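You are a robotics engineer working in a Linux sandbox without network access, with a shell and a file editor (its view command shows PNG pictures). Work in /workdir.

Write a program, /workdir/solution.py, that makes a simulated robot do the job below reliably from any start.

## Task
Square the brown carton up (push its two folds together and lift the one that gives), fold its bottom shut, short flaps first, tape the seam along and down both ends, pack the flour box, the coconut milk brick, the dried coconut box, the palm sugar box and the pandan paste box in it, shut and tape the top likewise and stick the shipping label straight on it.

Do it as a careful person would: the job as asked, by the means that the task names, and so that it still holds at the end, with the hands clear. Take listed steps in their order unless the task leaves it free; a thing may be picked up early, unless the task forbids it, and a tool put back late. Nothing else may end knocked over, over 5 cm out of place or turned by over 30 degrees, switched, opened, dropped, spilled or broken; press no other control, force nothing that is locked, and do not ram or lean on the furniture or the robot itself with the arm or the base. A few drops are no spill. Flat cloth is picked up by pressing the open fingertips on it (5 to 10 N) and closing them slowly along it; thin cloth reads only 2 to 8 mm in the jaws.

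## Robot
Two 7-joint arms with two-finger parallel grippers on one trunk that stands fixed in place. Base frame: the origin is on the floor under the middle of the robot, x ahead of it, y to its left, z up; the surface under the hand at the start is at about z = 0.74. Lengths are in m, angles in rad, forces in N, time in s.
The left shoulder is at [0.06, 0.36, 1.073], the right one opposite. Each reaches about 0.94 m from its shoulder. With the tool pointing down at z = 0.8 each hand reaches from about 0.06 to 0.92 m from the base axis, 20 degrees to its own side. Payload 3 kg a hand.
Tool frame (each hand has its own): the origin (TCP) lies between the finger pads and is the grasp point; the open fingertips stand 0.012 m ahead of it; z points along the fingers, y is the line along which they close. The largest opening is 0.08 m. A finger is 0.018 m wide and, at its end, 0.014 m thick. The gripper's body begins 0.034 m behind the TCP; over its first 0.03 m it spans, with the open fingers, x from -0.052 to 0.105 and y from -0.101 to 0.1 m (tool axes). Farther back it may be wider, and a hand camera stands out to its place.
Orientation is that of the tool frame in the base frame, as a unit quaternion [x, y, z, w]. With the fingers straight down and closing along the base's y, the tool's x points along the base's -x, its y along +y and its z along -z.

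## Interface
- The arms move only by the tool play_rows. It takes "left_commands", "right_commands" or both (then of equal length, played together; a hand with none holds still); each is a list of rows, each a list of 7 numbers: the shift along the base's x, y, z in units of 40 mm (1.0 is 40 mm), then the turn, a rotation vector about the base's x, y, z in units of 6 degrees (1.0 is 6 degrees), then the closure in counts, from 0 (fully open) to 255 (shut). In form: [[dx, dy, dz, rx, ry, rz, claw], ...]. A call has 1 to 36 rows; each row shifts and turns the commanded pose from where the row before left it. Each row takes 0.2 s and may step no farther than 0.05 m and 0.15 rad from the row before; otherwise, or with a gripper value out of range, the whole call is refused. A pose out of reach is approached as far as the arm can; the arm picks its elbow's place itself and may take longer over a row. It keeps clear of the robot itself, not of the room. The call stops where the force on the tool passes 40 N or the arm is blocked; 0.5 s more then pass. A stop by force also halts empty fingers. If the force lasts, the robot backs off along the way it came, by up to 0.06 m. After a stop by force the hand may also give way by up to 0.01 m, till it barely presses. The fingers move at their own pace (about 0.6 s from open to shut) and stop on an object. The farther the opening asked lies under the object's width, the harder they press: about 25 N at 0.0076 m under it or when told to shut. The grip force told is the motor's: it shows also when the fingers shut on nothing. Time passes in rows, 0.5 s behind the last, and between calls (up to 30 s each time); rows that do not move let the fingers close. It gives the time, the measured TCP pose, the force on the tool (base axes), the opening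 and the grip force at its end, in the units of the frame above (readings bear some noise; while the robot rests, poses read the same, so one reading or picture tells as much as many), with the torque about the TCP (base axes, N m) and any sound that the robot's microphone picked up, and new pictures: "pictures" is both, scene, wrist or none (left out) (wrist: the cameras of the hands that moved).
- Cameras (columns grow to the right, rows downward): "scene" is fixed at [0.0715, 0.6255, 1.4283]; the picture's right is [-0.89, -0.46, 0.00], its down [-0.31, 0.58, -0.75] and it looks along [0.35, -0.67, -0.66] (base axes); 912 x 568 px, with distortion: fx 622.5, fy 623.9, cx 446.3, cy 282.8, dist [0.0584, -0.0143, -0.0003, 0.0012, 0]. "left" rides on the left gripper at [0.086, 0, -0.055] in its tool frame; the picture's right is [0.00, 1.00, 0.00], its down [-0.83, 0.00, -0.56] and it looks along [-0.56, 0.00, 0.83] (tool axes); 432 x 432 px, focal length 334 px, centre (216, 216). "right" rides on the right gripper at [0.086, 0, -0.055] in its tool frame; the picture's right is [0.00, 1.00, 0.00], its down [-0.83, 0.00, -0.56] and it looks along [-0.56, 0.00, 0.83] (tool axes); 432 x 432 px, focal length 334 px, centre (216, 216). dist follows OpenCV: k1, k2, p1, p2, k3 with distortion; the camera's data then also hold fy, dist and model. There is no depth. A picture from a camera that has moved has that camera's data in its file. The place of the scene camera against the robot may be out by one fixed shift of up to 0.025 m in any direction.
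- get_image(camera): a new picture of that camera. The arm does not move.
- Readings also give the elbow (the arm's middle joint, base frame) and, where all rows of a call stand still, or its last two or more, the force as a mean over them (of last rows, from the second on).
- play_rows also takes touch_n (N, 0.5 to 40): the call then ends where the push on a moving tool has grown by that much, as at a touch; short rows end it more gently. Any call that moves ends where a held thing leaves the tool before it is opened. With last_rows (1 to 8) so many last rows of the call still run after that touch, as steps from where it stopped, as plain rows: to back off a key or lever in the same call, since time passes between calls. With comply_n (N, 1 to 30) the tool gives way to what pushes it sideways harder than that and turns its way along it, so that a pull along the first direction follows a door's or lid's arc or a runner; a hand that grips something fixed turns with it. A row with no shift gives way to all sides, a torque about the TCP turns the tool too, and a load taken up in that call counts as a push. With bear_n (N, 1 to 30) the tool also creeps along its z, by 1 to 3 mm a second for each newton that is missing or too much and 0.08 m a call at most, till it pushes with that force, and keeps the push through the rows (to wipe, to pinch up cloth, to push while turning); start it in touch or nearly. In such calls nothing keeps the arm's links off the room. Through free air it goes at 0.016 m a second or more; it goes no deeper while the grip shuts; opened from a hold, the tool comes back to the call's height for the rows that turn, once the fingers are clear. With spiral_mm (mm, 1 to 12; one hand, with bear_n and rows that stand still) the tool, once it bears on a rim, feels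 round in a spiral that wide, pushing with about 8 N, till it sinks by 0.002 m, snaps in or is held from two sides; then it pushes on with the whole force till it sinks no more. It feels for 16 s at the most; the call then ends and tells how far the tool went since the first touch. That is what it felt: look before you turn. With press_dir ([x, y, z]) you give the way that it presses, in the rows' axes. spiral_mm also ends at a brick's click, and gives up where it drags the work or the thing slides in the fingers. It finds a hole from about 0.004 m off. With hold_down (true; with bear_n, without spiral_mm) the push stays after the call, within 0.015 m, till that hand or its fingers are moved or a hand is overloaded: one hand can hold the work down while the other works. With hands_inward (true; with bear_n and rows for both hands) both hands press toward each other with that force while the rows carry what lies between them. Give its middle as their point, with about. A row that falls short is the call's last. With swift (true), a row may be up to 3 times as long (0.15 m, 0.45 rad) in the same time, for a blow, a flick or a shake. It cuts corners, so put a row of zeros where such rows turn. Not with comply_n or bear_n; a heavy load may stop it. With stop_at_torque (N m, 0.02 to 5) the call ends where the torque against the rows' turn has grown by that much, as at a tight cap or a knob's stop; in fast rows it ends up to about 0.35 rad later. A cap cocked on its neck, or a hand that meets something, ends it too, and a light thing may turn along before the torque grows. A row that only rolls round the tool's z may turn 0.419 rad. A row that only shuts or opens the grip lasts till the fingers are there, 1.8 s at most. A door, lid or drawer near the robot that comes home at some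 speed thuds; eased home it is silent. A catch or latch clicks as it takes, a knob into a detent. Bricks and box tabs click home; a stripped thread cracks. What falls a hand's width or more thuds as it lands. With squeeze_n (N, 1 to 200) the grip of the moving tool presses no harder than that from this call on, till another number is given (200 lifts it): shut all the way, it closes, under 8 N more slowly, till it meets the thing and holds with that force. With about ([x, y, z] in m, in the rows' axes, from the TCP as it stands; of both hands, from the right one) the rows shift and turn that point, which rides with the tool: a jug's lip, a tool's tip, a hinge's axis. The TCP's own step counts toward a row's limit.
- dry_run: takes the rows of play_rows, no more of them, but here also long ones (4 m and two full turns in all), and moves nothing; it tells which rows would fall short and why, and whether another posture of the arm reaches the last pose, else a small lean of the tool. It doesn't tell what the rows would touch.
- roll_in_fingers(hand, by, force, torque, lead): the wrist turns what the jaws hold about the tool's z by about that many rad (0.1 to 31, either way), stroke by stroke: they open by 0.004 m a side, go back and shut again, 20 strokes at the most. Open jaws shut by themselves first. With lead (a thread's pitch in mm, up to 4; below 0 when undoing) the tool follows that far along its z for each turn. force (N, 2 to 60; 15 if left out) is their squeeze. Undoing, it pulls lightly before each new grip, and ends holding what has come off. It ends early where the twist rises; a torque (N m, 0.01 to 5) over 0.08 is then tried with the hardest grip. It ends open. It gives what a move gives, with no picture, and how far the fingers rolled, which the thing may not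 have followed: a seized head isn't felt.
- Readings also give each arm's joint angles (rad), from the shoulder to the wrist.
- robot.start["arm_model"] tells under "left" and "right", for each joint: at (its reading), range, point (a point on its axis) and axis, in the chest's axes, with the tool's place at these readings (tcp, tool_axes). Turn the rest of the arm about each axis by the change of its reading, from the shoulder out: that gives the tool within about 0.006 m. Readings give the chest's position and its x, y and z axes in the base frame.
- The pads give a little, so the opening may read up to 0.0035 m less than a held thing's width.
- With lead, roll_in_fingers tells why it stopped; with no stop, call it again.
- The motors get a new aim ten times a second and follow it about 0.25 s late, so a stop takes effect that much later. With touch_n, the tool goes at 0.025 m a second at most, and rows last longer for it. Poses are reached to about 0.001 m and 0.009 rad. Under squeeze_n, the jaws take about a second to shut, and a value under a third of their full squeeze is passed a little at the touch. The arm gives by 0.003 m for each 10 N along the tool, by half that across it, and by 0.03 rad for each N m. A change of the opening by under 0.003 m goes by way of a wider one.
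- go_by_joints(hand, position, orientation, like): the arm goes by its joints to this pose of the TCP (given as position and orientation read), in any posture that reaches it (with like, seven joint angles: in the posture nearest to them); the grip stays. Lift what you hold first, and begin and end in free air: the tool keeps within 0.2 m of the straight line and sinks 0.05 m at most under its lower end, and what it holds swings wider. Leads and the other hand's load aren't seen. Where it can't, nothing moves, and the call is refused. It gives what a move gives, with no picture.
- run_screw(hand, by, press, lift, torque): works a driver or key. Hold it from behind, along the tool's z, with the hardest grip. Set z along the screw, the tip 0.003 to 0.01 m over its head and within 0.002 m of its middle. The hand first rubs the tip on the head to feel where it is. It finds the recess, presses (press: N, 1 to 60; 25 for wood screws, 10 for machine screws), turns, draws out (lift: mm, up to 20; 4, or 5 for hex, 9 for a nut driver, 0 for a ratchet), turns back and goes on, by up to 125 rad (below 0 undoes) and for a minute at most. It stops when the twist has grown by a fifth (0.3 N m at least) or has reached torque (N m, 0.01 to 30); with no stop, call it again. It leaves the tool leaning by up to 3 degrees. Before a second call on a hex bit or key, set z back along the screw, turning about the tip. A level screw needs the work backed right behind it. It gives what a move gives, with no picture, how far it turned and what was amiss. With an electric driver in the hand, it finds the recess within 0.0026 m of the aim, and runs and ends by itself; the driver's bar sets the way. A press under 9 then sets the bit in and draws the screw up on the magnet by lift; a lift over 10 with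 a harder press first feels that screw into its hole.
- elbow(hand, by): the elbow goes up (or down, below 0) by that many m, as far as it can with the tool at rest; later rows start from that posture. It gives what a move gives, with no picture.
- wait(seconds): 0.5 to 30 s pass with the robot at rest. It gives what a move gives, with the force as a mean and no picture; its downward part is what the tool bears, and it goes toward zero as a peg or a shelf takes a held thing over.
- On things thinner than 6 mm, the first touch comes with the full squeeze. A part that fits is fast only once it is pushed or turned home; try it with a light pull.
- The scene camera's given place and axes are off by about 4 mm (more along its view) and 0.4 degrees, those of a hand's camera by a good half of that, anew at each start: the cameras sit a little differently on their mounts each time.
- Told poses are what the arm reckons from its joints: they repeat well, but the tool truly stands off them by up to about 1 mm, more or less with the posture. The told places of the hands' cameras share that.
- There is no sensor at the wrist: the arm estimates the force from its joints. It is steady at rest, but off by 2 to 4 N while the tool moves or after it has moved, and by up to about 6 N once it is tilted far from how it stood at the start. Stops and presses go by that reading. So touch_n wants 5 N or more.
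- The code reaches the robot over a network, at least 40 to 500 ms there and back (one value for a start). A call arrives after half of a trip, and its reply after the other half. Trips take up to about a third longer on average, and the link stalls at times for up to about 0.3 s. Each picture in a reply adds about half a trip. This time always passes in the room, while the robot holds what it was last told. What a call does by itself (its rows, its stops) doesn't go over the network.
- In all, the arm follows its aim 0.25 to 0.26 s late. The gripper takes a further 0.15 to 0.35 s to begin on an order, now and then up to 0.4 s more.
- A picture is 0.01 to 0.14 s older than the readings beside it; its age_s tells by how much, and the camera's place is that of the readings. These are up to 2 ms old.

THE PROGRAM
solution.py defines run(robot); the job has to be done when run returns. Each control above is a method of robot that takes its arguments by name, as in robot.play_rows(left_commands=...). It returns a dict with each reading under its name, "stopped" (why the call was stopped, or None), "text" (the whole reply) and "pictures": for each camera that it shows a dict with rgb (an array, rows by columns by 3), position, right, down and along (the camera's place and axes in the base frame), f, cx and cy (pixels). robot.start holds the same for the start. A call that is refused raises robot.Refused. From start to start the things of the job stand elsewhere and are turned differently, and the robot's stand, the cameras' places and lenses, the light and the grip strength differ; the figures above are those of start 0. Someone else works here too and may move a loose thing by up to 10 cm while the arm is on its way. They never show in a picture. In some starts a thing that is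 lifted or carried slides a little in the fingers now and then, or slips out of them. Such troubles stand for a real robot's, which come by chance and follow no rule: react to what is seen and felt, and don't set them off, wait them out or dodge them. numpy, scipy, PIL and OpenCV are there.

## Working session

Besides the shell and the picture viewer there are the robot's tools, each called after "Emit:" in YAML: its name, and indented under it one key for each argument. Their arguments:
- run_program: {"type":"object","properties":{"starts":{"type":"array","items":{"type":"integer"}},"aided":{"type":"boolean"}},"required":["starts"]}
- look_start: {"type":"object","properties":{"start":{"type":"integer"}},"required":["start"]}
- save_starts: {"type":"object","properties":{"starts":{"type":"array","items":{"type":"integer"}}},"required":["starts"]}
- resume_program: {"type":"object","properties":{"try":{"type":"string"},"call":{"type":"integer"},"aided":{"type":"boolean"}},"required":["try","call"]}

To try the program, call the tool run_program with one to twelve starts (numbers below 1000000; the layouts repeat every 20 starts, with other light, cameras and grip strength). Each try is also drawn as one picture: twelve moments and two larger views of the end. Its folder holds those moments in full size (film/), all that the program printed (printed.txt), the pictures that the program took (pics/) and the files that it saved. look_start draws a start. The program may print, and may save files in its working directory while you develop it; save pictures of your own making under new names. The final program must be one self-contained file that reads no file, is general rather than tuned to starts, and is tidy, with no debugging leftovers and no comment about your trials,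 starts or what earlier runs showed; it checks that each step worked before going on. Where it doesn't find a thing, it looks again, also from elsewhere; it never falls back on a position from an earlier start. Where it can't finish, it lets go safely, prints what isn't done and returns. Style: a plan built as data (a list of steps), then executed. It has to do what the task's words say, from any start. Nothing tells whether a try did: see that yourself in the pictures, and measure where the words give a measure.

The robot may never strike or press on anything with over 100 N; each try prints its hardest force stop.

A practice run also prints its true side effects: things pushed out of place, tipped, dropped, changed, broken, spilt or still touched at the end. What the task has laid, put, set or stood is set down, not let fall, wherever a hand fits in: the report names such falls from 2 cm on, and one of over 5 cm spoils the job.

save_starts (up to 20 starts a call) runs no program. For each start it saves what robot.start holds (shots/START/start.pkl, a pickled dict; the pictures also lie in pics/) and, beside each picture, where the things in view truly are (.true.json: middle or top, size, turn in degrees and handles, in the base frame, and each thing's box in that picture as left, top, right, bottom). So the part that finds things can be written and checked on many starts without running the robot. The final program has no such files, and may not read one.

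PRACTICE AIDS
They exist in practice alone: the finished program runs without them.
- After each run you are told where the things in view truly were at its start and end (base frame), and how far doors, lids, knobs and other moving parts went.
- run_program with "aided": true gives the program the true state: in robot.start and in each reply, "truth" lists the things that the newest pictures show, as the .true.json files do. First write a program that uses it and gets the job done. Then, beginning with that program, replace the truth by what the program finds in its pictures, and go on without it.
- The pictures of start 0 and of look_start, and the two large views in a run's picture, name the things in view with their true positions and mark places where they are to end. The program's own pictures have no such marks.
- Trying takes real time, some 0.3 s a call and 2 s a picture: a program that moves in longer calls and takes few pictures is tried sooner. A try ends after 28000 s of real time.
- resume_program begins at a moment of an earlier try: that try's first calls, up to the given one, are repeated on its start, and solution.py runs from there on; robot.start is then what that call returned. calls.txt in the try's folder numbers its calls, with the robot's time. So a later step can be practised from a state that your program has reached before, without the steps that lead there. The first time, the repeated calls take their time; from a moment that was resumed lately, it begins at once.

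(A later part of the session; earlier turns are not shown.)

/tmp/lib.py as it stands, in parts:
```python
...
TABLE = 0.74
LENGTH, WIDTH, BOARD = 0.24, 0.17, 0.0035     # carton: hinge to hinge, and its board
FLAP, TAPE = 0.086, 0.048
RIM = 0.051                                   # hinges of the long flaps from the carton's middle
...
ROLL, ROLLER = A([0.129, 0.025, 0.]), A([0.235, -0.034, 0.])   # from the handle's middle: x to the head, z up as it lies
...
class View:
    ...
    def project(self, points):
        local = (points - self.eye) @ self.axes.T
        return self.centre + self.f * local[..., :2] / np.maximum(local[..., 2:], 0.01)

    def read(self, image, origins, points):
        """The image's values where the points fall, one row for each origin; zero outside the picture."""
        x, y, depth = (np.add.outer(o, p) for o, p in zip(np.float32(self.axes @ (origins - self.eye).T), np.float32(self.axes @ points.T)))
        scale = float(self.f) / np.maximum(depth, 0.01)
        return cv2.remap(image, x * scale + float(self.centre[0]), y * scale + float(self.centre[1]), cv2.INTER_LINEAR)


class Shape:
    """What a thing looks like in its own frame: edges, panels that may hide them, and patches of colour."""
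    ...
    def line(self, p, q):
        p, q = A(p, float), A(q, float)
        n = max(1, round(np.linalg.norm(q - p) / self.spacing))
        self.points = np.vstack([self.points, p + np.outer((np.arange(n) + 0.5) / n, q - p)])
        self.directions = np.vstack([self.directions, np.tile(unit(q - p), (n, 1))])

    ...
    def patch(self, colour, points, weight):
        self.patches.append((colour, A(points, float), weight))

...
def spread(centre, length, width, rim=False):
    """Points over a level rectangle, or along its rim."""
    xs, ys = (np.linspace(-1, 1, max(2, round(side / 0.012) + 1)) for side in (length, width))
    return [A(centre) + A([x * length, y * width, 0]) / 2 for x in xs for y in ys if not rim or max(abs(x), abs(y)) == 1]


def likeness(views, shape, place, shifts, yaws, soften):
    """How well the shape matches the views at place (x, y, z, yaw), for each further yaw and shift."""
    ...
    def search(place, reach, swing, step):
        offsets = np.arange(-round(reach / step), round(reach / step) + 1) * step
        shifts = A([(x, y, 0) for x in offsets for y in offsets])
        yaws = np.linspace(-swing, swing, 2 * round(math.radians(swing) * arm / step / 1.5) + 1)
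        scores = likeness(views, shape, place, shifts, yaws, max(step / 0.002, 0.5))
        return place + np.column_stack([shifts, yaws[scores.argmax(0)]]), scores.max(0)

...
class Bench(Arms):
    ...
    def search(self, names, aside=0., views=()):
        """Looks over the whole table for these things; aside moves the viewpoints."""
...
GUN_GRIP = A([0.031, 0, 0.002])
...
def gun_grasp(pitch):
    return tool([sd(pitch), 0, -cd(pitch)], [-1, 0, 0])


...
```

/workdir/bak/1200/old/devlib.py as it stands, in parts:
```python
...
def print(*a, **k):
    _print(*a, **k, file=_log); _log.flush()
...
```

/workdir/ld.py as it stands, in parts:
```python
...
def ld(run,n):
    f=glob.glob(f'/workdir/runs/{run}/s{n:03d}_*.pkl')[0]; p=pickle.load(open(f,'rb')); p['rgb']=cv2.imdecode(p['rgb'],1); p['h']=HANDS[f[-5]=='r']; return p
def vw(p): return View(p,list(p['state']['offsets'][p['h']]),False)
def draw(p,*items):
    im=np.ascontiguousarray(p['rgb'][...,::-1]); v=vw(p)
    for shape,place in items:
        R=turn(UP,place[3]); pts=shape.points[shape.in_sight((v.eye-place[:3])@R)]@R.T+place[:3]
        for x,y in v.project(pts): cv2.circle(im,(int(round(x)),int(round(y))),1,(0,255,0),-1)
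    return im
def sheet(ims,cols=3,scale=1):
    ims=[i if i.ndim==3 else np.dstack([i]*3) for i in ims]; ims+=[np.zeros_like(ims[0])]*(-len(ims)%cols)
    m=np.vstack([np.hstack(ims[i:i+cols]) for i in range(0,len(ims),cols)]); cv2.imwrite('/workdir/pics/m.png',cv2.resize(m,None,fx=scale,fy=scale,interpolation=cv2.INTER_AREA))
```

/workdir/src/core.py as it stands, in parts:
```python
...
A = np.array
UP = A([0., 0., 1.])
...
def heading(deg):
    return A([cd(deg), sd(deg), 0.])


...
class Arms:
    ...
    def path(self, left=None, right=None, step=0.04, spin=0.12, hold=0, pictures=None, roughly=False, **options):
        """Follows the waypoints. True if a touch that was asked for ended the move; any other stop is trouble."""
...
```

```bash
cd /workdir && ./lg5 068 | grep -oE "^start[0-9]+|/113 .*" | cut -c1-330; sed -n '/^14 pack/,/^15 pack/p' runs/068_start5/log.txt | grep -E "variant|spot|dried|TROUBLE|gripped" | cut -c1-140
```

```text
start0
/113 8.8RR |6,-73 1.0 s0 22.0 |-14,-73 1.0 s0 22.0 |-57,-73 6.0 s0 23.9RR |-57,-73 5.7 s0 24.7 /120 1.0 |-57,-54 1.4 s0 24.1 |-57,-47 3.1 s0 23.8 |-57,-41 8.5 s0 23.8 |-57,-36 12.4 s0 24.1 |-57,-31 12.5 s0 25.0
/113 8.5R |6,-73 -0.4 s0 22.0 |-14,-73 -0.4 s0 22.0 |-57,-73 5.8 s0 23.2RRSR |-57,-54 -0.3 s0 23.0 |-57,-47 0.5 s0 22.9 |-57,-41 2.6 s0 22.7S
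start1
/113 9.5R |6,-73 -1.9 s0 21.8 |-14,-73 -1.6 s0 21.8 |-57,-73 2.4 s0 22.0RR |-57,-73 3.6 s0 22.3RR |-57,-54 -2.1 s0 22.3 |-57,-47 -1.0 s0 22.3 |-57,-41 -1.1 s0 22.3 |-57,-36 2.9 s0 22.3S
/113 7.9R |6,-73 -0.7 s0 21.8 |-14,-73 0.5 s0 21.8 |-57,-73 6.3 s0 22.3RRSR |-57,-54 -0.3 s0 22.3 |-57,-47 -0.8 s0 22.3 |-57,-41 0.6 s0 22.3S
start2
/113 11.1R |6,-73 -0.8 s0 21.9 |-14,-73 -0.8 s0 21.9 |-57,-73 9.3 s0 22.3RR |-57,-73 6.4 s0 23.1R |-57,-54 -0.1 s0 22.8 |-57,-47 -0.2 s0 22.7 |-57,-41 1.6 s0 22.6 |-57,-36 6.6 s0 22.6 |-57,-31 11.0 s0 22.7
/113 7.0R |6,-73 -1.7 s0 21.9 |-14,-73 -1.0 s0 21.9 |-57,-73 7.5 s0 22.3RRSR |-57,-54 2.1 s0 22.4 |-57,-47 1.5 s0 22.4 |-57,-41 4.0 s0 22.4S
start3
/113 8.8R |6,-73 0.0 s0 21.9 |-14,-73 -1.4 s0 21.9 |-57,-73 8.8 s0 22.2RR |-57,-73 7.6 s0 22.9RR |-57,-54 0.4 s0 22.8 |-57,-47 -0.7 s0 22.7 |-57,-41 4.2 s0 22.6S
/113 9.0R |6,-73 1.0 s0 21.9 |-14,-73 0.1 s0 21.9 |-57,-73 9.7 s0 22.0RRSR |-57,-54 2.4 s0 22.2R |-57,-47 0.0 s0 22.2 |-57,-41 3.2 s0 22.2S
start5
/113 9.8R |6,-73 0.7 s0 21.9 |-14,-73 2.1 s0 21.9 |-57,-73 11.8 s0 22.2R |-57,-73 12.0 s0 22.6 /120 3.3 |-57,-54 3.9 s0 22.7 |-57,-47 4.2 s0 22.7 |-57,-41 5.5 s0 22.7S
/113 9.9R |6,-73 2.6 s0 21.9 |-14,-73 2.3 s0 21.9 |-57,-73 10.7 s0 22.1RR |-57,-73 11.8 s0 22.1RR |-57,-54 3.1 s0 22.1 |-57,-47 3.8 s0 22.1 |-57,-41 5.2 s0 22.1S
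/113 10.8R |6,-73 4.0 s0 21.9 |-14,-73 3.1 s0 21.9 |-57,-73 12.4 s0 22.1RRSR |-57,-54 6.3 s0 22.1 |-57,-47 5.7 s0 22.1 |-57,-41 6.9 s0 22.1S
start8
start9
/113 7.2R |6,-73 1.7 s0 21.8 |-14,-73 2.4 s0 21.8 |-57,-73 9.4 s0 21.8RR |-57,-73 11.3 s0 22.1RR |-57,-54 4.6 s0 22.1 |-57,-47 5.3 s0 22.1 |-57,-41 6.7 s0 22.1S
/113 1.0R |6,-73 1.4 s0 21.8 |-14,-73 2.9 s0 21.8 |-57,-73 7.9 s0 21.8RRSR |-57,-54 1.9 s0 21.8 |-57,-47 2.6 s0 21.8 |-57,-41 1.5 s0 21.8 |-57,-36 3.8 s0 21.8 |-57,-31 8.8 s0 21.8
start10
/113 9.5R |6,-73 -0.3 s0 21.8 |-14,-73 -0.5 s0 21.8 |-57,-73 5.1 s0 21.8RR |-57,-73 7.7 s0 22.1RR |-57,-54 3.2 s0 22.1 |-57,-47 1.6 s0 22.1 |-57,-41 3.6 s0 22.1S
start15
/113 7.2R |6,-73 -1.4 s0 22.1 |-14,-73 0.7 s0 22.1 |-57,-73 3.8 s0 23.4RR |-57,-73 4.0 s0 24.2R |-57,-54 0.9 s0 23.5 |-57,-47 -1.5 s0 23.2 |-57,-41 2.4 s0 23.0 |-57,-36 8.0 s0 23.0 |-57,-31 8.2 s0 23.7
start19
/113 7.9R |6,-73 1.4 s0 21.9 |-14,-73 -0.4 s0 21.9 |-57,-73 7.2 s0 22.3R |-57,-73 7.6 s0 22.9 /120 0.9 |-57,-54 -1.6 s0 22.9 |-57,-47 1.5 s0 22.6 |-57,-41 3.8 s0 22.6S
/113 10.6R |6,-73 0.1 s0 21.9 |-14,-73 1.0 s0 21.9 |-57,-73 7.5 s0 22.3RR |-57,-73 9.1 s0 22.8RR |-57,-54 0.5 s0 22.6 |-57,-47 1.8 s0 22.3 |-57,-41 4.3 s0 22.3S
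/113 9.3R |6,-73 0.6 s0 21.9 |-14,-73 0.1 s0 21.9 |-57,-73 8.7 s0 22.5RRSR |-57,-54 1.2 s0 22.6 |-57,-47 1.2 s0 22.5 |-57,-41 3.4 s0 22.3S
14 pack the dried coconut box #299 t=874 real=1019
   dried coc 1.29 @ 721 45 -92 err 0.2 -0.2 -0.3 z 19 (s47)
   variant right -92 -6 8 [0, 0] 10
TROUBLE ['pack:1393', 'take_box:1323', 'require:581'] something is in the way of the dried coconut box
   dried coc 0.43 @ 413 -162 -91 err -252.4 -158.6 2.2 z 19 (s50)
   dried coc 1.07 @ 665 -4 -93 err 0.4 -0.6 -0.4 z 19 (s51)
   dried coc 1.25 @ 665 -3 -93 err -0.0 -0.2 -0.4 z 19 (s52)
   variant right 87 -6 8 [0, 0] 12
TROUBLE ['pack:1393', 'take_box:1318', 'path:176'] the right hand cannot get there
   dried coc 0.49 @ 413 -93 -90 err -252.4 -89.6 2.8 z 19 (s55)
   dried coc 1.29 @ 665 -3 -93 err -0.0 -0.2 -0.4 z 19 (s56)
   variant right 87 -6 8 [0, 0] 12
  [gripped] #346 |L 399 330 1080 F 0 -1 1 w80 |R 665 -2 775 F -1 -0 1 w56
   dried coc 1.28 @ 486 -116 -0 err 0.2 -1.6 -0.2 z 23 (s58)
```

```bash
cd /workdir && grep -h "taped" runs/068_start{5,19,0}/log.txt | cut -c1-140; cat vt4.py | head -40; grep -B1 -A14 "^  \[(0.1355, 0.016\|6, -73\|0.006, -73" runs/068_start5/log.txt | head -24 | cut -c1-170
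```

```text
   taped 52 38 0 | 60 59 59 56 56 53 54 58 65 71 75 | 68 67 61
   taped 41 28 -0 | 51 56 60 61 63 62 62 63 67 72 75 | 73 70 65
   taped 45 42 40 | 65 66 67 66 65 62 63 65 71 74 77 | 64 61 55
   taped 61 72 68 | 69 67 68 66 65 64 65 66 70 75 78 | 41 70 71
   taped 72 26 -0 | 66 70 71 66 63 63 68 74 81 85 89 | 64 64 62
   taped 65 27 1 | 48 46 51 56 59 63 68 75 81 85 89 | 62 64 62
   taped 58 69 64 | 66 65 63 63 64 65 68 73 80 87 90 | 56 56 54
   taped 67 88 88 | 71 69 66 64 65 69 73 80 85 89 91 | 66 69 68
   taped 72 81 78 | 76 71 72 72 72 71 74 76 79 86 89 | 67 65 60
   taped 66 94 86 | 73 69 67 68 71 73 76 79 85 89 91 | 71 78 74
exec(open('/workdir/ld.py').read())
exec(open('/workdir/src/dev.py').read().split('def T(')[1].split('def vouch(')[0].join(['def T(','']))
class B: pass
def truec(*ps):
    b=B(); b.last={'truth':ps[-1]['truth']}; b.roll=ps[0]['state']['roll']; b.shear=90; return true_carton(b)
def pair(run,st,k=0):
    fs=sorted(glob.glob(f'/workdir/runs/{run}/s*_{st:02d}[lr].pkl')); fs=fs[:2] if k==0 else fs[-2:]
    return [ld(run,int(os.path.basename(f)[1:4])) for f in fs] if len(fs)==2 else None
         474 -118 -49.6 z 138 up -1.00  bB=90.1 fB=90.3 lB=90.0 rB=90.0
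  [(0.14350000000000002, 0.006, -73)] #113 |L 529 301 1081 F 0 -2 2 w0 |R 265 126 1030 F -2 2 -4 w22
          0.7 1.1 1.2 shift 0.0 -2.2 w21.9
         476 -120 -49.5 z 136 up -1.00  bB=90.1 fB=90.3 lB=90.0
  [held 21] #118 |L 551 -124 943 F -4 4 22 w0
  [(0.14350000000000002, -0.014, -73)] #119 |L 551 -124 943 F -2 1 21 w0 |R 264 126 1009 F -3 3 -2 w22
          2.1 1.1 3.1 shift 0.0 -2.2 w21.9
         477 -119 -49.7 z 136 up -1.00  bB=90.2 fB=90.2 lB=90.0 rB=90.0 rW=89.9
  [(0.12450000000000001, -0.057, -73)] #120 |L 553 -125 943 F 3 -5 18 w0 |R 272 115 968 F -10 10 -2 w22 rip
          11.8 -0.1 3.3 shift 0.0 -2.2 w22.2
         478 -125 -46.6 z 136 up -1.00  bB=90.2 fB=90.2 lB=90.0 rB=90.0 rW=89.9
  [(0.12150000000000001, -0.057, -73)] #121 |L 553 -125 943 F 4 -5 18 w0 |R 274 113 968 F -11 10 -2 w23
          12.0 -0.9 2.9 shift 0.0 -2.2 w22.6
         478 -125 -46.4 z 136 up -1.00  bB=90.3 fB=90.2 lB=90.0 rB=90.0 rW=89.9
  [(0.11950000000000001, -0.057, -73)] #122 |L 553 -125 943 F 4 -6 18 w0 |R 275 112 968 F -10 10 -2 w23
          12.0 0.3 3.3 shift 0.0 -2.2 w22.7
--
         475 -123 -46.2 z 138 up -1.00  bB=90.3 fB=90.2 lB=90.0 rB=90.0
  [(0.14350000000000002, 0.006, -73)] #178 |L 530 297 1082 F 1 -1 2 w0 |R 251 115 1025 F -2 3 -3 w22
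          2.6 0.4 2.7 shift 0.0 2.2 w21.9
         477 -125 -46.1 z 136 up -1.00  bB=90.3 fB=90.2 lB=90.0
  [held 20] #184 |L 553 -124 943 F -4 2 23 w0
  [(0.14350000000000002, -0.014, -73)] #185 |L 553 -124 943 F -4 2 22 w0 |R 250 115 1006 F -2 2 -2 w22
          2.3 -0.5 3.8 shift 0.0 2.2 w21.9
```

```bash
cd /workdir && python3 - <<'EOF'
import glob,re
for d in sorted(glob.glob('runs/06[78]_start*')):
    L=open(d+'/log.txt').read().split('\n')
    for i,l in enumerate(L):
        if re.search(r'-0\.014, -[67]\d\)\]',l):
            est=[x for x in L[:i] if x.startswith('   carton')][-1].split()
            o=f"{d[5:]:12s} est {est[3]} {est[4]} {est[5]} | "+' '.join(L[i+2].split()[:3])+' up' +L[i+2].split('up')[-1][:6]
            for k in (3,6,9):
                if '-0.057, -7' in L[i+k] or '-0.057, -6' in L[i+k]:
                    o+=' -> '+' '.join(L[i+k+2].split()[:3])+' F '+' '.join(L[i+k+1].split()[:3])+' '+''.join(x[0].upper() for x in re.findall('rip|snap',L[i+k]))
            print(o)
EOF
```

```text
Traceback (most recent call last):
  File "<stdin>", line 9, in <module>
IndexError: list index out of range
```

```bash
cd /workdir && python3 - <<'EOF'
import glob,re
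for d in sorted(glob.glob('runs/068_start*')):
    L=open(d+'/log.txt').read().split('\n')
    for i,l in enumerate(L):
        if re.search(r'-0\.014, -[67]\d\)\]',l):
            est=[x for x in L[:i] if x.startswith('   carton')][-1].split()
            o=f"{d[9:]:8s} est {est[3]} {est[4]} {est[5]} | "+' '.join(L[i+2].split()[:3])
            for k in (3,6):
                if '-0.057, -7' in L[i+k] or '-0.057, -6' in L[i+k]:
                    o+=' -> '+' '.join(L[i+k+2].split()[:3])+' F '+' '.join(L[i+k+1].split()[:3])+' '+''.join(x[0].upper() for x in re.findall('rip|snap',L[i+k]))
            print(o)
EOF
```

```text
start0   est 440 -121 -49 | 440 -120 -49.1 -> 441 -122 -48.0 F 6.0 -1.8 0.2 RR -> 441 -122 -48.0 F 5.7 -1.6 0.1 
start0   est 441 -93 -48 | 442 -91 -48.1 -> 442 -92 -48.1 F 5.8 -0.8 -1.8 RRSR
start1   est 438 -117 -48 | 442 -117 -48.9 -> 442 -119 -47.9 F 2.4 -0.6 -0.2 RR -> 442 -120 -47.3 F 3.6 -0.3 0.8 RR
start1   est 436 -124 -46 | 436 -125 -45.8 -> 437 -126 -45.4 F 6.3 -0.2 -0.1 RRSR
start10  est 438 -119 -48 | 442 -119 -48.5 -> 442 -121 -47.5 F 5.1 -1.8 -1.2 RR -> 442 -121 -47.3 F 7.7 -1.6 1.1 RR
start15  est 478 -119 -49 | 479 -118 -49.2 -> 479 -119 -48.6 F 3.8 -3.6 1.9 RR -> 479 -119 -48.6 F 4.0 -1.9 1.1 R
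start19  est 442 -119 -49 | 441 -118 -48.6 -> 442 -122 -46.6 F 7.2 0.1 1.3 R -> 442 -122 -46.6 F 7.6 -0.8 0.7 
start19  est 443 -122 -47 | 443 -121 -46.8 -> 444 -127 -43.8 F 7.5 -2.0 3.0 RR -> 444 -127 -43.8 F 9.1 -1.1 2.7 RR
start19  est 440 -120 -48 | 440 -119 -47.9 -> 441 -121 -47.8 F 8.7 -0.9 2.3 RRSR
start2   est 474 -118 -49 | 478 -117 -49.0 -> 479 -121 -47.2 F 9.3 0.5 1.6 RR -> 479 -121 -47.2 F 6.4 0.2 2.0 R
start2   est 475 -122 -48 | 476 -122 -47.2 -> 478 -123 -47.1 F 7.5 1.1 3.8 RRSR
start3   est 441 -118 -50 | 441 -118 -48.5 -> 442 -121 -46.8 F 8.8 0.4 1.7 RR -> 442 -121 -46.6 F 7.6 -0.2 0.0 RR
start3   est 440 -120 -48 | 442 -119 -48.0 -> 443 -121 -47.6 F 9.7 -1.9 4.0 RRSR
start5   est 478 -120 -49 | 477 -119 -49.7 -> 478 -125 -46.6 F 11.8 -0.1 3.3 R -> 478 -125 -46.4 F 12.0 -0.9 2.9 
start5   est 480 -124 -46 | 479 -124 -46.2 -> 480 -129 -43.5 F 10.7 -0.2 4.5 RR -> 480 -129 -43.6 F 11.8 -0.8 3.2 RR
start5   est 476 -121 -49 | 475 -122 -48.9 -> 476 -124 -48.5 F 12.4 -1.4 4.4 RRSR
start9   est 480 -120 -49 | 481 -121 -48.9 -> 482 -126 -46.2 F 9.4 -2.3 1.4 RR -> 482 -127 -45.8 F 11.3 -1.7 1.4 RR
start9   est 473 -113 -50 | 470 -113 -49.3 -> 471 -114 -49.3 F 7.9 -0.1 0.6 RRSR
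```

```bash
cd /workdir && ls runs/068_start5/s*_07* runs/068_start19/s*_07* | tr '\n' ' '; cat ld.py | head -30; grep -n "taped" -B1 runs/068_start5/log.txt | grep -o "(s[0-9]*)" | tr '\n' ' ';  grep -n "taped" -B1 runs/068_start19/log.txt | grep -o "(s[0-9]*)" | tr '\n' ' '
```

```text
runs/068_start19/s017_07l.pkl runs/068_start19/s018_07r.pkl runs/068_start19/s019_07r.pkl runs/068_start19/s020_07l.pkl runs/068_start19/s021_07r.pkl runs/068_start19/s022_07l.pkl runs/068_start19/s023_07r.pkl runs/068_start19/s024_07l.pkl runs/068_start19/s025_07r.pkl runs/068_start19/s026_07r.pkl runs/068_start19/s027_07l.pkl runs/068_start19/s028_07r.pkl runs/068_start19/s029_07l.pkl runs/068_start19/s030_07r.pkl runs/068_start5/s017_07l.pkl runs/068_start5/s018_07r.pkl runs/068_start5/s019_07r.pkl runs/068_start5/s020_07l.pkl runs/068_start5/s021_07r.pkl runs/068_start5/s022_07l.pkl runs/068_start5/s023_07r.pkl runs/068_start5/s024_07l.pkl runs/068_start5/s025_07r.pkl runs/068_start5/s026_07r.pkl runs/068_start5/s027_07l.pkl runs/068_start5/s028_07r.pkl runs/068_start5/s029_07l.pkl runs/068_start5/s030_07r.pkl import pickle,glob,os,time,sys
os.system('cd /workdir; cat src/core.py $(cat src/PARTS) > /tmp/lib.py')
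exec(open('/tmp/lib.py').read())
def note(*a): print(*a)
f3 = lambda v, n=0: " ".join(f"{x:.{n}f}" for x in v)
def ld(run,n):
    f=glob.glob(f'/workdir/runs/{run}/s{n:03d}_*.pkl')[0]; p=pickle.load(open(f,'rb')); p['rgb']=cv2.imdecode(p['rgb'],1); p['h']=HANDS[f[-5]=='r']; return p
def vw(p): return View(p,list(p['state']['offsets'][p['h']]),False)
def draw(p,*items):
    im=np.ascontiguousarray(p['rgb'][...,::-1]); v=vw(p)
    for shape,place in items:
        R=turn(UP,place[3]); pts=shape.points[shape.in_sight((v.eye-place[:3])@R)]@R.T+place[:3]
        for x,y in v.project(pts): cv2.circle(im,(int(round(x)),int(round(y))),1,(0,255,0),-1)
    return im
def sheet(ims,cols=3,scale=1):
    ims=[i if i.ndim==3 else np.dstack([i]*3) for i in ims]; ims+=[np.zeros_like(ims[0])]*(-len(ims)%cols)
    m=np.vstack([np.hstack(ims[i:i+cols]) for i in range(0,len(ims),cols)]); cv2.imwrite('/workdir/pics/m.png',cv2.resize(m,None,fx=scale,fy=scale,interpolation=cv2.INTER_AREA))
(s23) (s25) (s30) (s80) (s23) (s25) (s30) (s75) 
```

```bash
cd /workdir && python3 - <<'EOF'
exec(open('/workdir/vt4.py').read())
ims=[]
for run,n in (('068_start5',22),('068_start5',29),('068_start19',22),('068_start19',29),('068_start0',22),('068_start3',22)):
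    p=ld(run,n); v=vw(p); x,y,_,yaw=p['state']['places']['carton']; u=heading(yaw); w=heading(yaw+90)
    top=A([x,y,TABLE+0.136+RIM+BOARD])-u*(LENGTH/2+BOARD)
    S,D=np.meshgrid(np.linspace(-.09,.09,360),np.linspace(-0.01,.11,240))
    P=top+S[...,None]*w-D[...,None]*UP
    px=v.project(P).astype(np.float32)
    im=cv2.remap(np.ascontiguousarray(p['rgb'][...,::-1]),px[...,0],px[...,1],cv2.INTER_CUBIC)
    im=np.clip(im*1.6,0,255).astype(np.uint8)
    for d in (0,20,40,60,80): cv2.line(im,(0,20+2*d),(20,20+2*d),(0,255,0))
    ims.append(im)
sheet(ims,2)
EOF
```

```text
(no output)
```

View /workdir/pics/m.png

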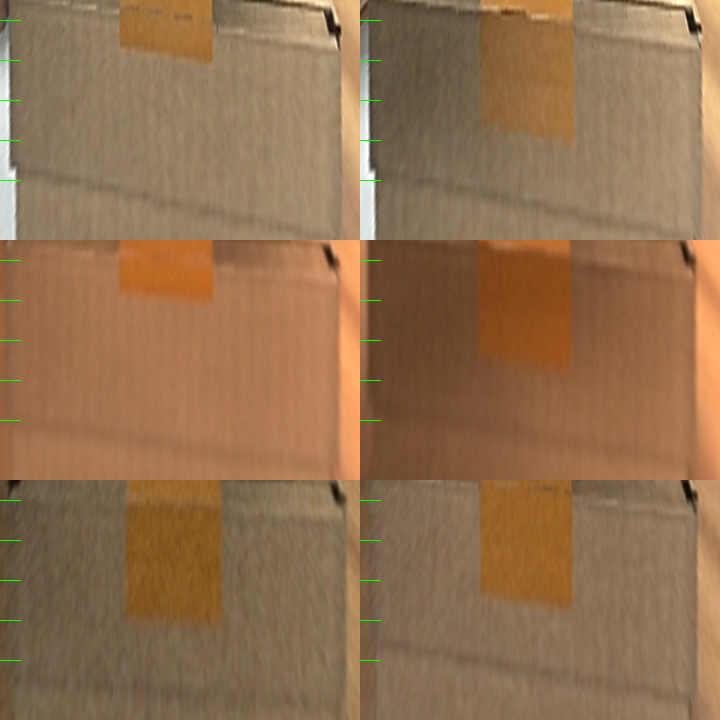

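```bash
cd /workdir && python3 - <<'EOF'
import glob,re,numpy as np
hd=lambda d:np.array([np.cos(np.radians(d)),np.sin(np.radians(d))])
for d in sorted(glob.glob('runs/068_start*')):
    L=open(d+'/log.txt').read().split('\n')
    for i,l in enumerate(L):
        if re.search(r'-0\.014, -[67]\d\)\]',l):
            est=[x for x in L[:i] if x.startswith('   carton')][-1].split(); e=[float(x) for x in est[3:6]]
            err=[float(x) for x in est[7:10]] if est[6]=='err' else [0,0,0]
            g=[float(x) for x in [x for x in L[:i] if 'gun in hand' in x][-1].split()[3:9]]
            zr=g[2]+(g[5]-g[2])*(235-g[0])/(g[3]-g[0]); yr=g[1]+(g[4]-g[1])*(235-g[0])/(g[3]-g[0])
            t=[float(x) for x in L[i+5].split()[:3]]; t0=[float(x) for x in L[i+2].split()[:3]]
            off=((np.array(t[:2])-hd(t[2])*123.5)-(np.array(e[:2])-hd(e[2])*123.5))@hd(e[2]+90)
            print(f"{d[9:]:8s} g {g} roller z {zr:.1f} wall off {off:.1f} rot {t[2]-e[2]:.1f}",''.join(x[0].upper() for x in re.findall('rip|snap',L[i+3])), L[i+4].split()[:3])
EOF
```

```text
start0   g [1.2, 0.1, -0.9, 95.1, 18.3, -2.6] roller z -5.1 wall off -2.1 rot 1.0 RR ['6.0', '-1.8', '0.2']
start0   g [1.3, 0.0, -1.3, 94.3, 17.9, 0.0] roller z 2.0 wall off 1.6 rot -0.1 RRSR ['5.8', '-0.8', '-1.8']
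start1   g [1.5, -0.7, -1.8, 94.6, 17.1, -2.5] roller z -3.6 wall off 1.4 rot 0.1 RR ['2.4', '-0.6', '-0.2']
start1   g [-1.1, -0.5, -0.8, 92.2, 18.0, 3.1] roller z 9.1 wall off -2.0 rot 0.6 RRSR ['6.3', '-0.2', '-0.1']
start10  g [2.6, -0.1, -2.6, 96.2, 17.0, -3.5] roller z -4.8 wall off 0.6 rot 0.5 RR ['5.1', '-1.8', '-1.2']
start15  g [2.7, 0.3, -1.6, 96.5, 17.1, -4.5] roller z -8.8 wall off -0.1 rot 0.4 RR ['3.8', '-3.6', '1.9']
start19  g [1.5, -0.0, -1.7, 94.9, 17.0, -4.7] roller z -9.2 wall off -7.1 rot 2.4 R ['7.2', '0.1', '1.3']
start19  g [1.9, -0.3, -0.7, 95.6, 18.1, 2.8] roller z 8.0 wall off -9.6 rot 3.2 RR ['7.5', '-2.0', '3.0']
start19  g [2.2, -0.0, -1.2, 95.5, 17.8, 4.5] roller z 13.0 wall off -0.4 rot 0.2 RRSR ['8.7', '-0.9', '2.3']
start2   g [2.7, 0.0, -0.6, 97.1, 18.2, -0.7] roller z -0.8 wall off -2.1 rot 1.8 RR ['9.3', '0.5', '1.6']
start2   g [1.1, -0.2, -1.4, 93.6, 18.2, 2.4] roller z 8.2 wall off -0.4 rot 0.9 RRSR ['7.5', '1.1', '3.8']
start3   g [-0.3, 0.1, -0.9, 92.9, 17.8, -0.5] roller z 0.1 wall off -8.1 rot 3.2 RR ['8.8', '0.4', '1.7']
start3   g [3.2, -0.0, -1.2, 96.3, 17.2, 1.9] roller z 6.5 wall off 0.7 rot 0.4 RRSR ['9.7', '-1.9', '4.0']
start5   g [0.1, -0.3, -2.3, 93.6, 16.5, -6.0] roller z -11.6 wall off -8.5 rot 2.4 R ['11.8', '-0.1', '3.3']
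start5   g [1.4, 0.4, -1.5, 94.9, 17.8, 2.5] roller z 8.5 wall off -8.9 rot 2.5 RR ['10.7', '-0.2', '4.5']
start5   g [2.7, -0.3, 0.1, 96.9, 18.1, 2.6] roller z 6.3 wall off -3.0 rot 0.5 RRSR ['12.4', '-1.4', '4.4']
start9   g [0.8, -0.1, -1.2, 94.8, 17.6, -0.6] roller z 0.3 wall off -8.5 rot 2.8 RR ['9.4', '-2.3', '1.4']
start9   g [3.0, 0.1, -0.8, 96.6, 17.2, -0.1] roller z 0.9 wall off -3.7 rot 0.7 RRSR ['7.9', '-0.1', '0.6']
```

```bash
cd /workdir && python3 - <<'EOF'
exec(open('/workdir/vt4.py').read())
ims=[]
for run,n in (('068_start5',21),('068_start5',28),('068_start5',20),('068_start19',21),('068_start19',28),('068_start19',20)):
    p=ld(run,n); ims.append(np.ascontiguousarray(p['rgb'][...,::-1]))
sheet(ims,3)
EOF
```

```text
(no output)
```

View /workdir/pics/m.png

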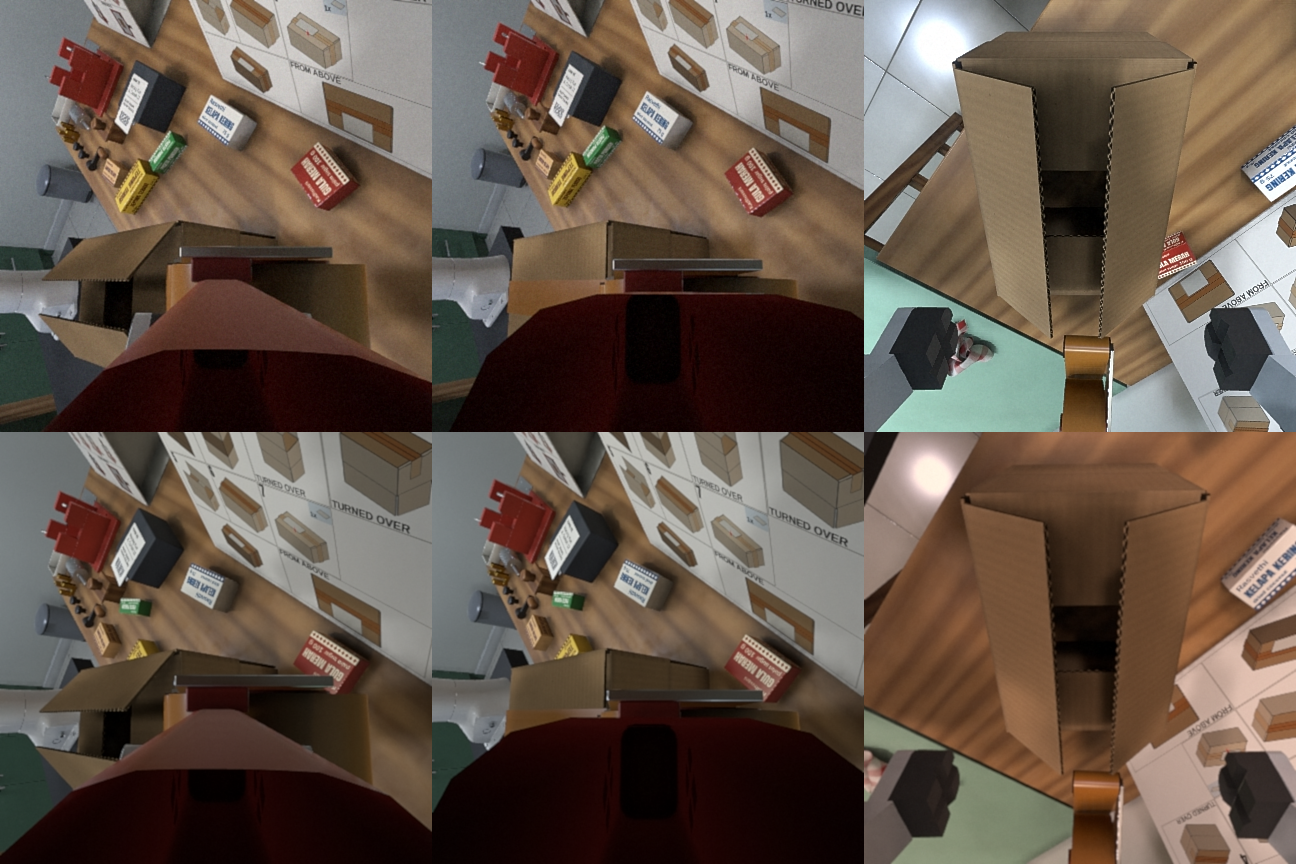

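```bash
cd /workdir && python3 - <<'EOF'
exec(open('/workdir/vt4.py').read())
import re
def roller_shape():
    """x runs along the carton, against the way that the gun travels."""
    shape = Shape(0.003)
    run = [A([x, 0, z]) for x, z in ((-0.012, 0.002), (0, 0.012), (0.012, 0.004))]
    for y in (-TAPE / 2, TAPE / 2):
        shape.line([-0.012, y, 0.004], [0.012, y, 0.008])
    shape.patch('orange', spread(UP * 0.008, 0.016, TAPE - 0.008), 0.6)
    shape.patch('orange', [[x, y, 0.008] for x in (-0.008, 0, 0.008) for y in (-0.033, -0.029, 0.029, 0.033)], -0.4)
    return shape
ims=[]
for d in sorted(glob.glob('runs/06[78]_start*')):
    run=d[5:]; G=[[float(x) for x in l.split()[3:9]] for l in open(d+'/log.txt') if 'gun in hand' in l]; k=0
    for f in sorted(glob.glob(d+'/s*_07l.pkl')+glob.glob(d+'/s*_21l.pkl')):
        p=ld(run,int(os.path.basename(f)[1:4]))
        if p['state']['held']!='gun': continue
        g=G[k]; k+=1; zr=g[2]+(g[5]-g[2])*(235-g[0])/(g[3]-g[0]); v=vw(p)
        x,y,_,yaw=p['state']['places']['carton']; w=heading(yaw+90); P,R,_=p['hands']['right']
        Gm=R@gun_grasp(45).T; roller=P+Gm@(ROLLER-GUN_GRIP)
        offs=np.arange(-0.03,0.0305,0.001); sc=likeness([v],roller_shape(),A([*roller,yaw]),np.outer(offs,w),[0],1)[0]
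        o=offs[sc.argmax()]; rest=sc[np.abs(offs-o)>.008].max()
        print(run,f'true {-zr:.1f} seen {o*1000:.0f} score {sc.max():.2f} next {rest:.2f}')
        ims.append(draw(p,(roller_shape(),A([*(roller+w*o),yaw])))[290:,140:300])
sheet(ims,7)
EOF
```

```text
067_start0 true -3.2 seen -5 score 0.89 next 0.32
067_start0 true -3.9 seen 0 score 0.97 next 0.41
067_start13 true 4.1 seen 2 score 0.53 next 0.10
067_start13 true 0.9 seen -30 score 0.00 next 0.00
067_start4 true 3.3 seen 4 score 0.77 next 0.21
067_start4 true 4.9 seen -11 score 0.81 next 0.33
067_start7 true 8.3 seen 5 score 0.60 next 0.13
067_start7 true 5.8 seen -30 score 0.00 next 0.00
068_start0 true 5.1 seen 4 score 0.77 next 0.20
068_start0 true -2.0 seen -5 score 0.79 next 0.26
068_start1 true 3.6 seen 2 score 0.71 next 0.08
068_start1 true -9.1 seen -11 score 0.73 next 0.24
068_start10 true 4.8 seen 2 score 0.81 next 0.21
068_start15 true 8.8 seen 7 score 0.74 next 0.19
068_start19 true 9.2 seen 10 score 0.62 next 0.12
068_start19 true -8.0 seen -9 score 0.55 next 0.30
068_start19 true -13.0 seen -13 score 0.57 next 0.36
068_start2 true 0.8 seen 0 score 0.98 next 0.28
068_start2 true -8.2 seen -9 score 0.83 next 0.20
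068_start3 true -0.1 seen -1 score 0.58 next 0.11
068_start3 true -6.5 seen -11 score 0.64 next 0.25
068_start5 true 11.6 seen 13 score 0.78 next 0.12
068_start5 true -8.5 seen -4 score 0.76 next 0.17
068_start5 true -6.3 seen -4 score 0.90 next 0.32
068_start9 true -0.3 seen -1 score 0.64 next 0.12
068_start9 true -24.0 seen -27 score 0.65 next 0.42
068_start9 true -0.9 seen -4 score 0.73 next 0.21
```

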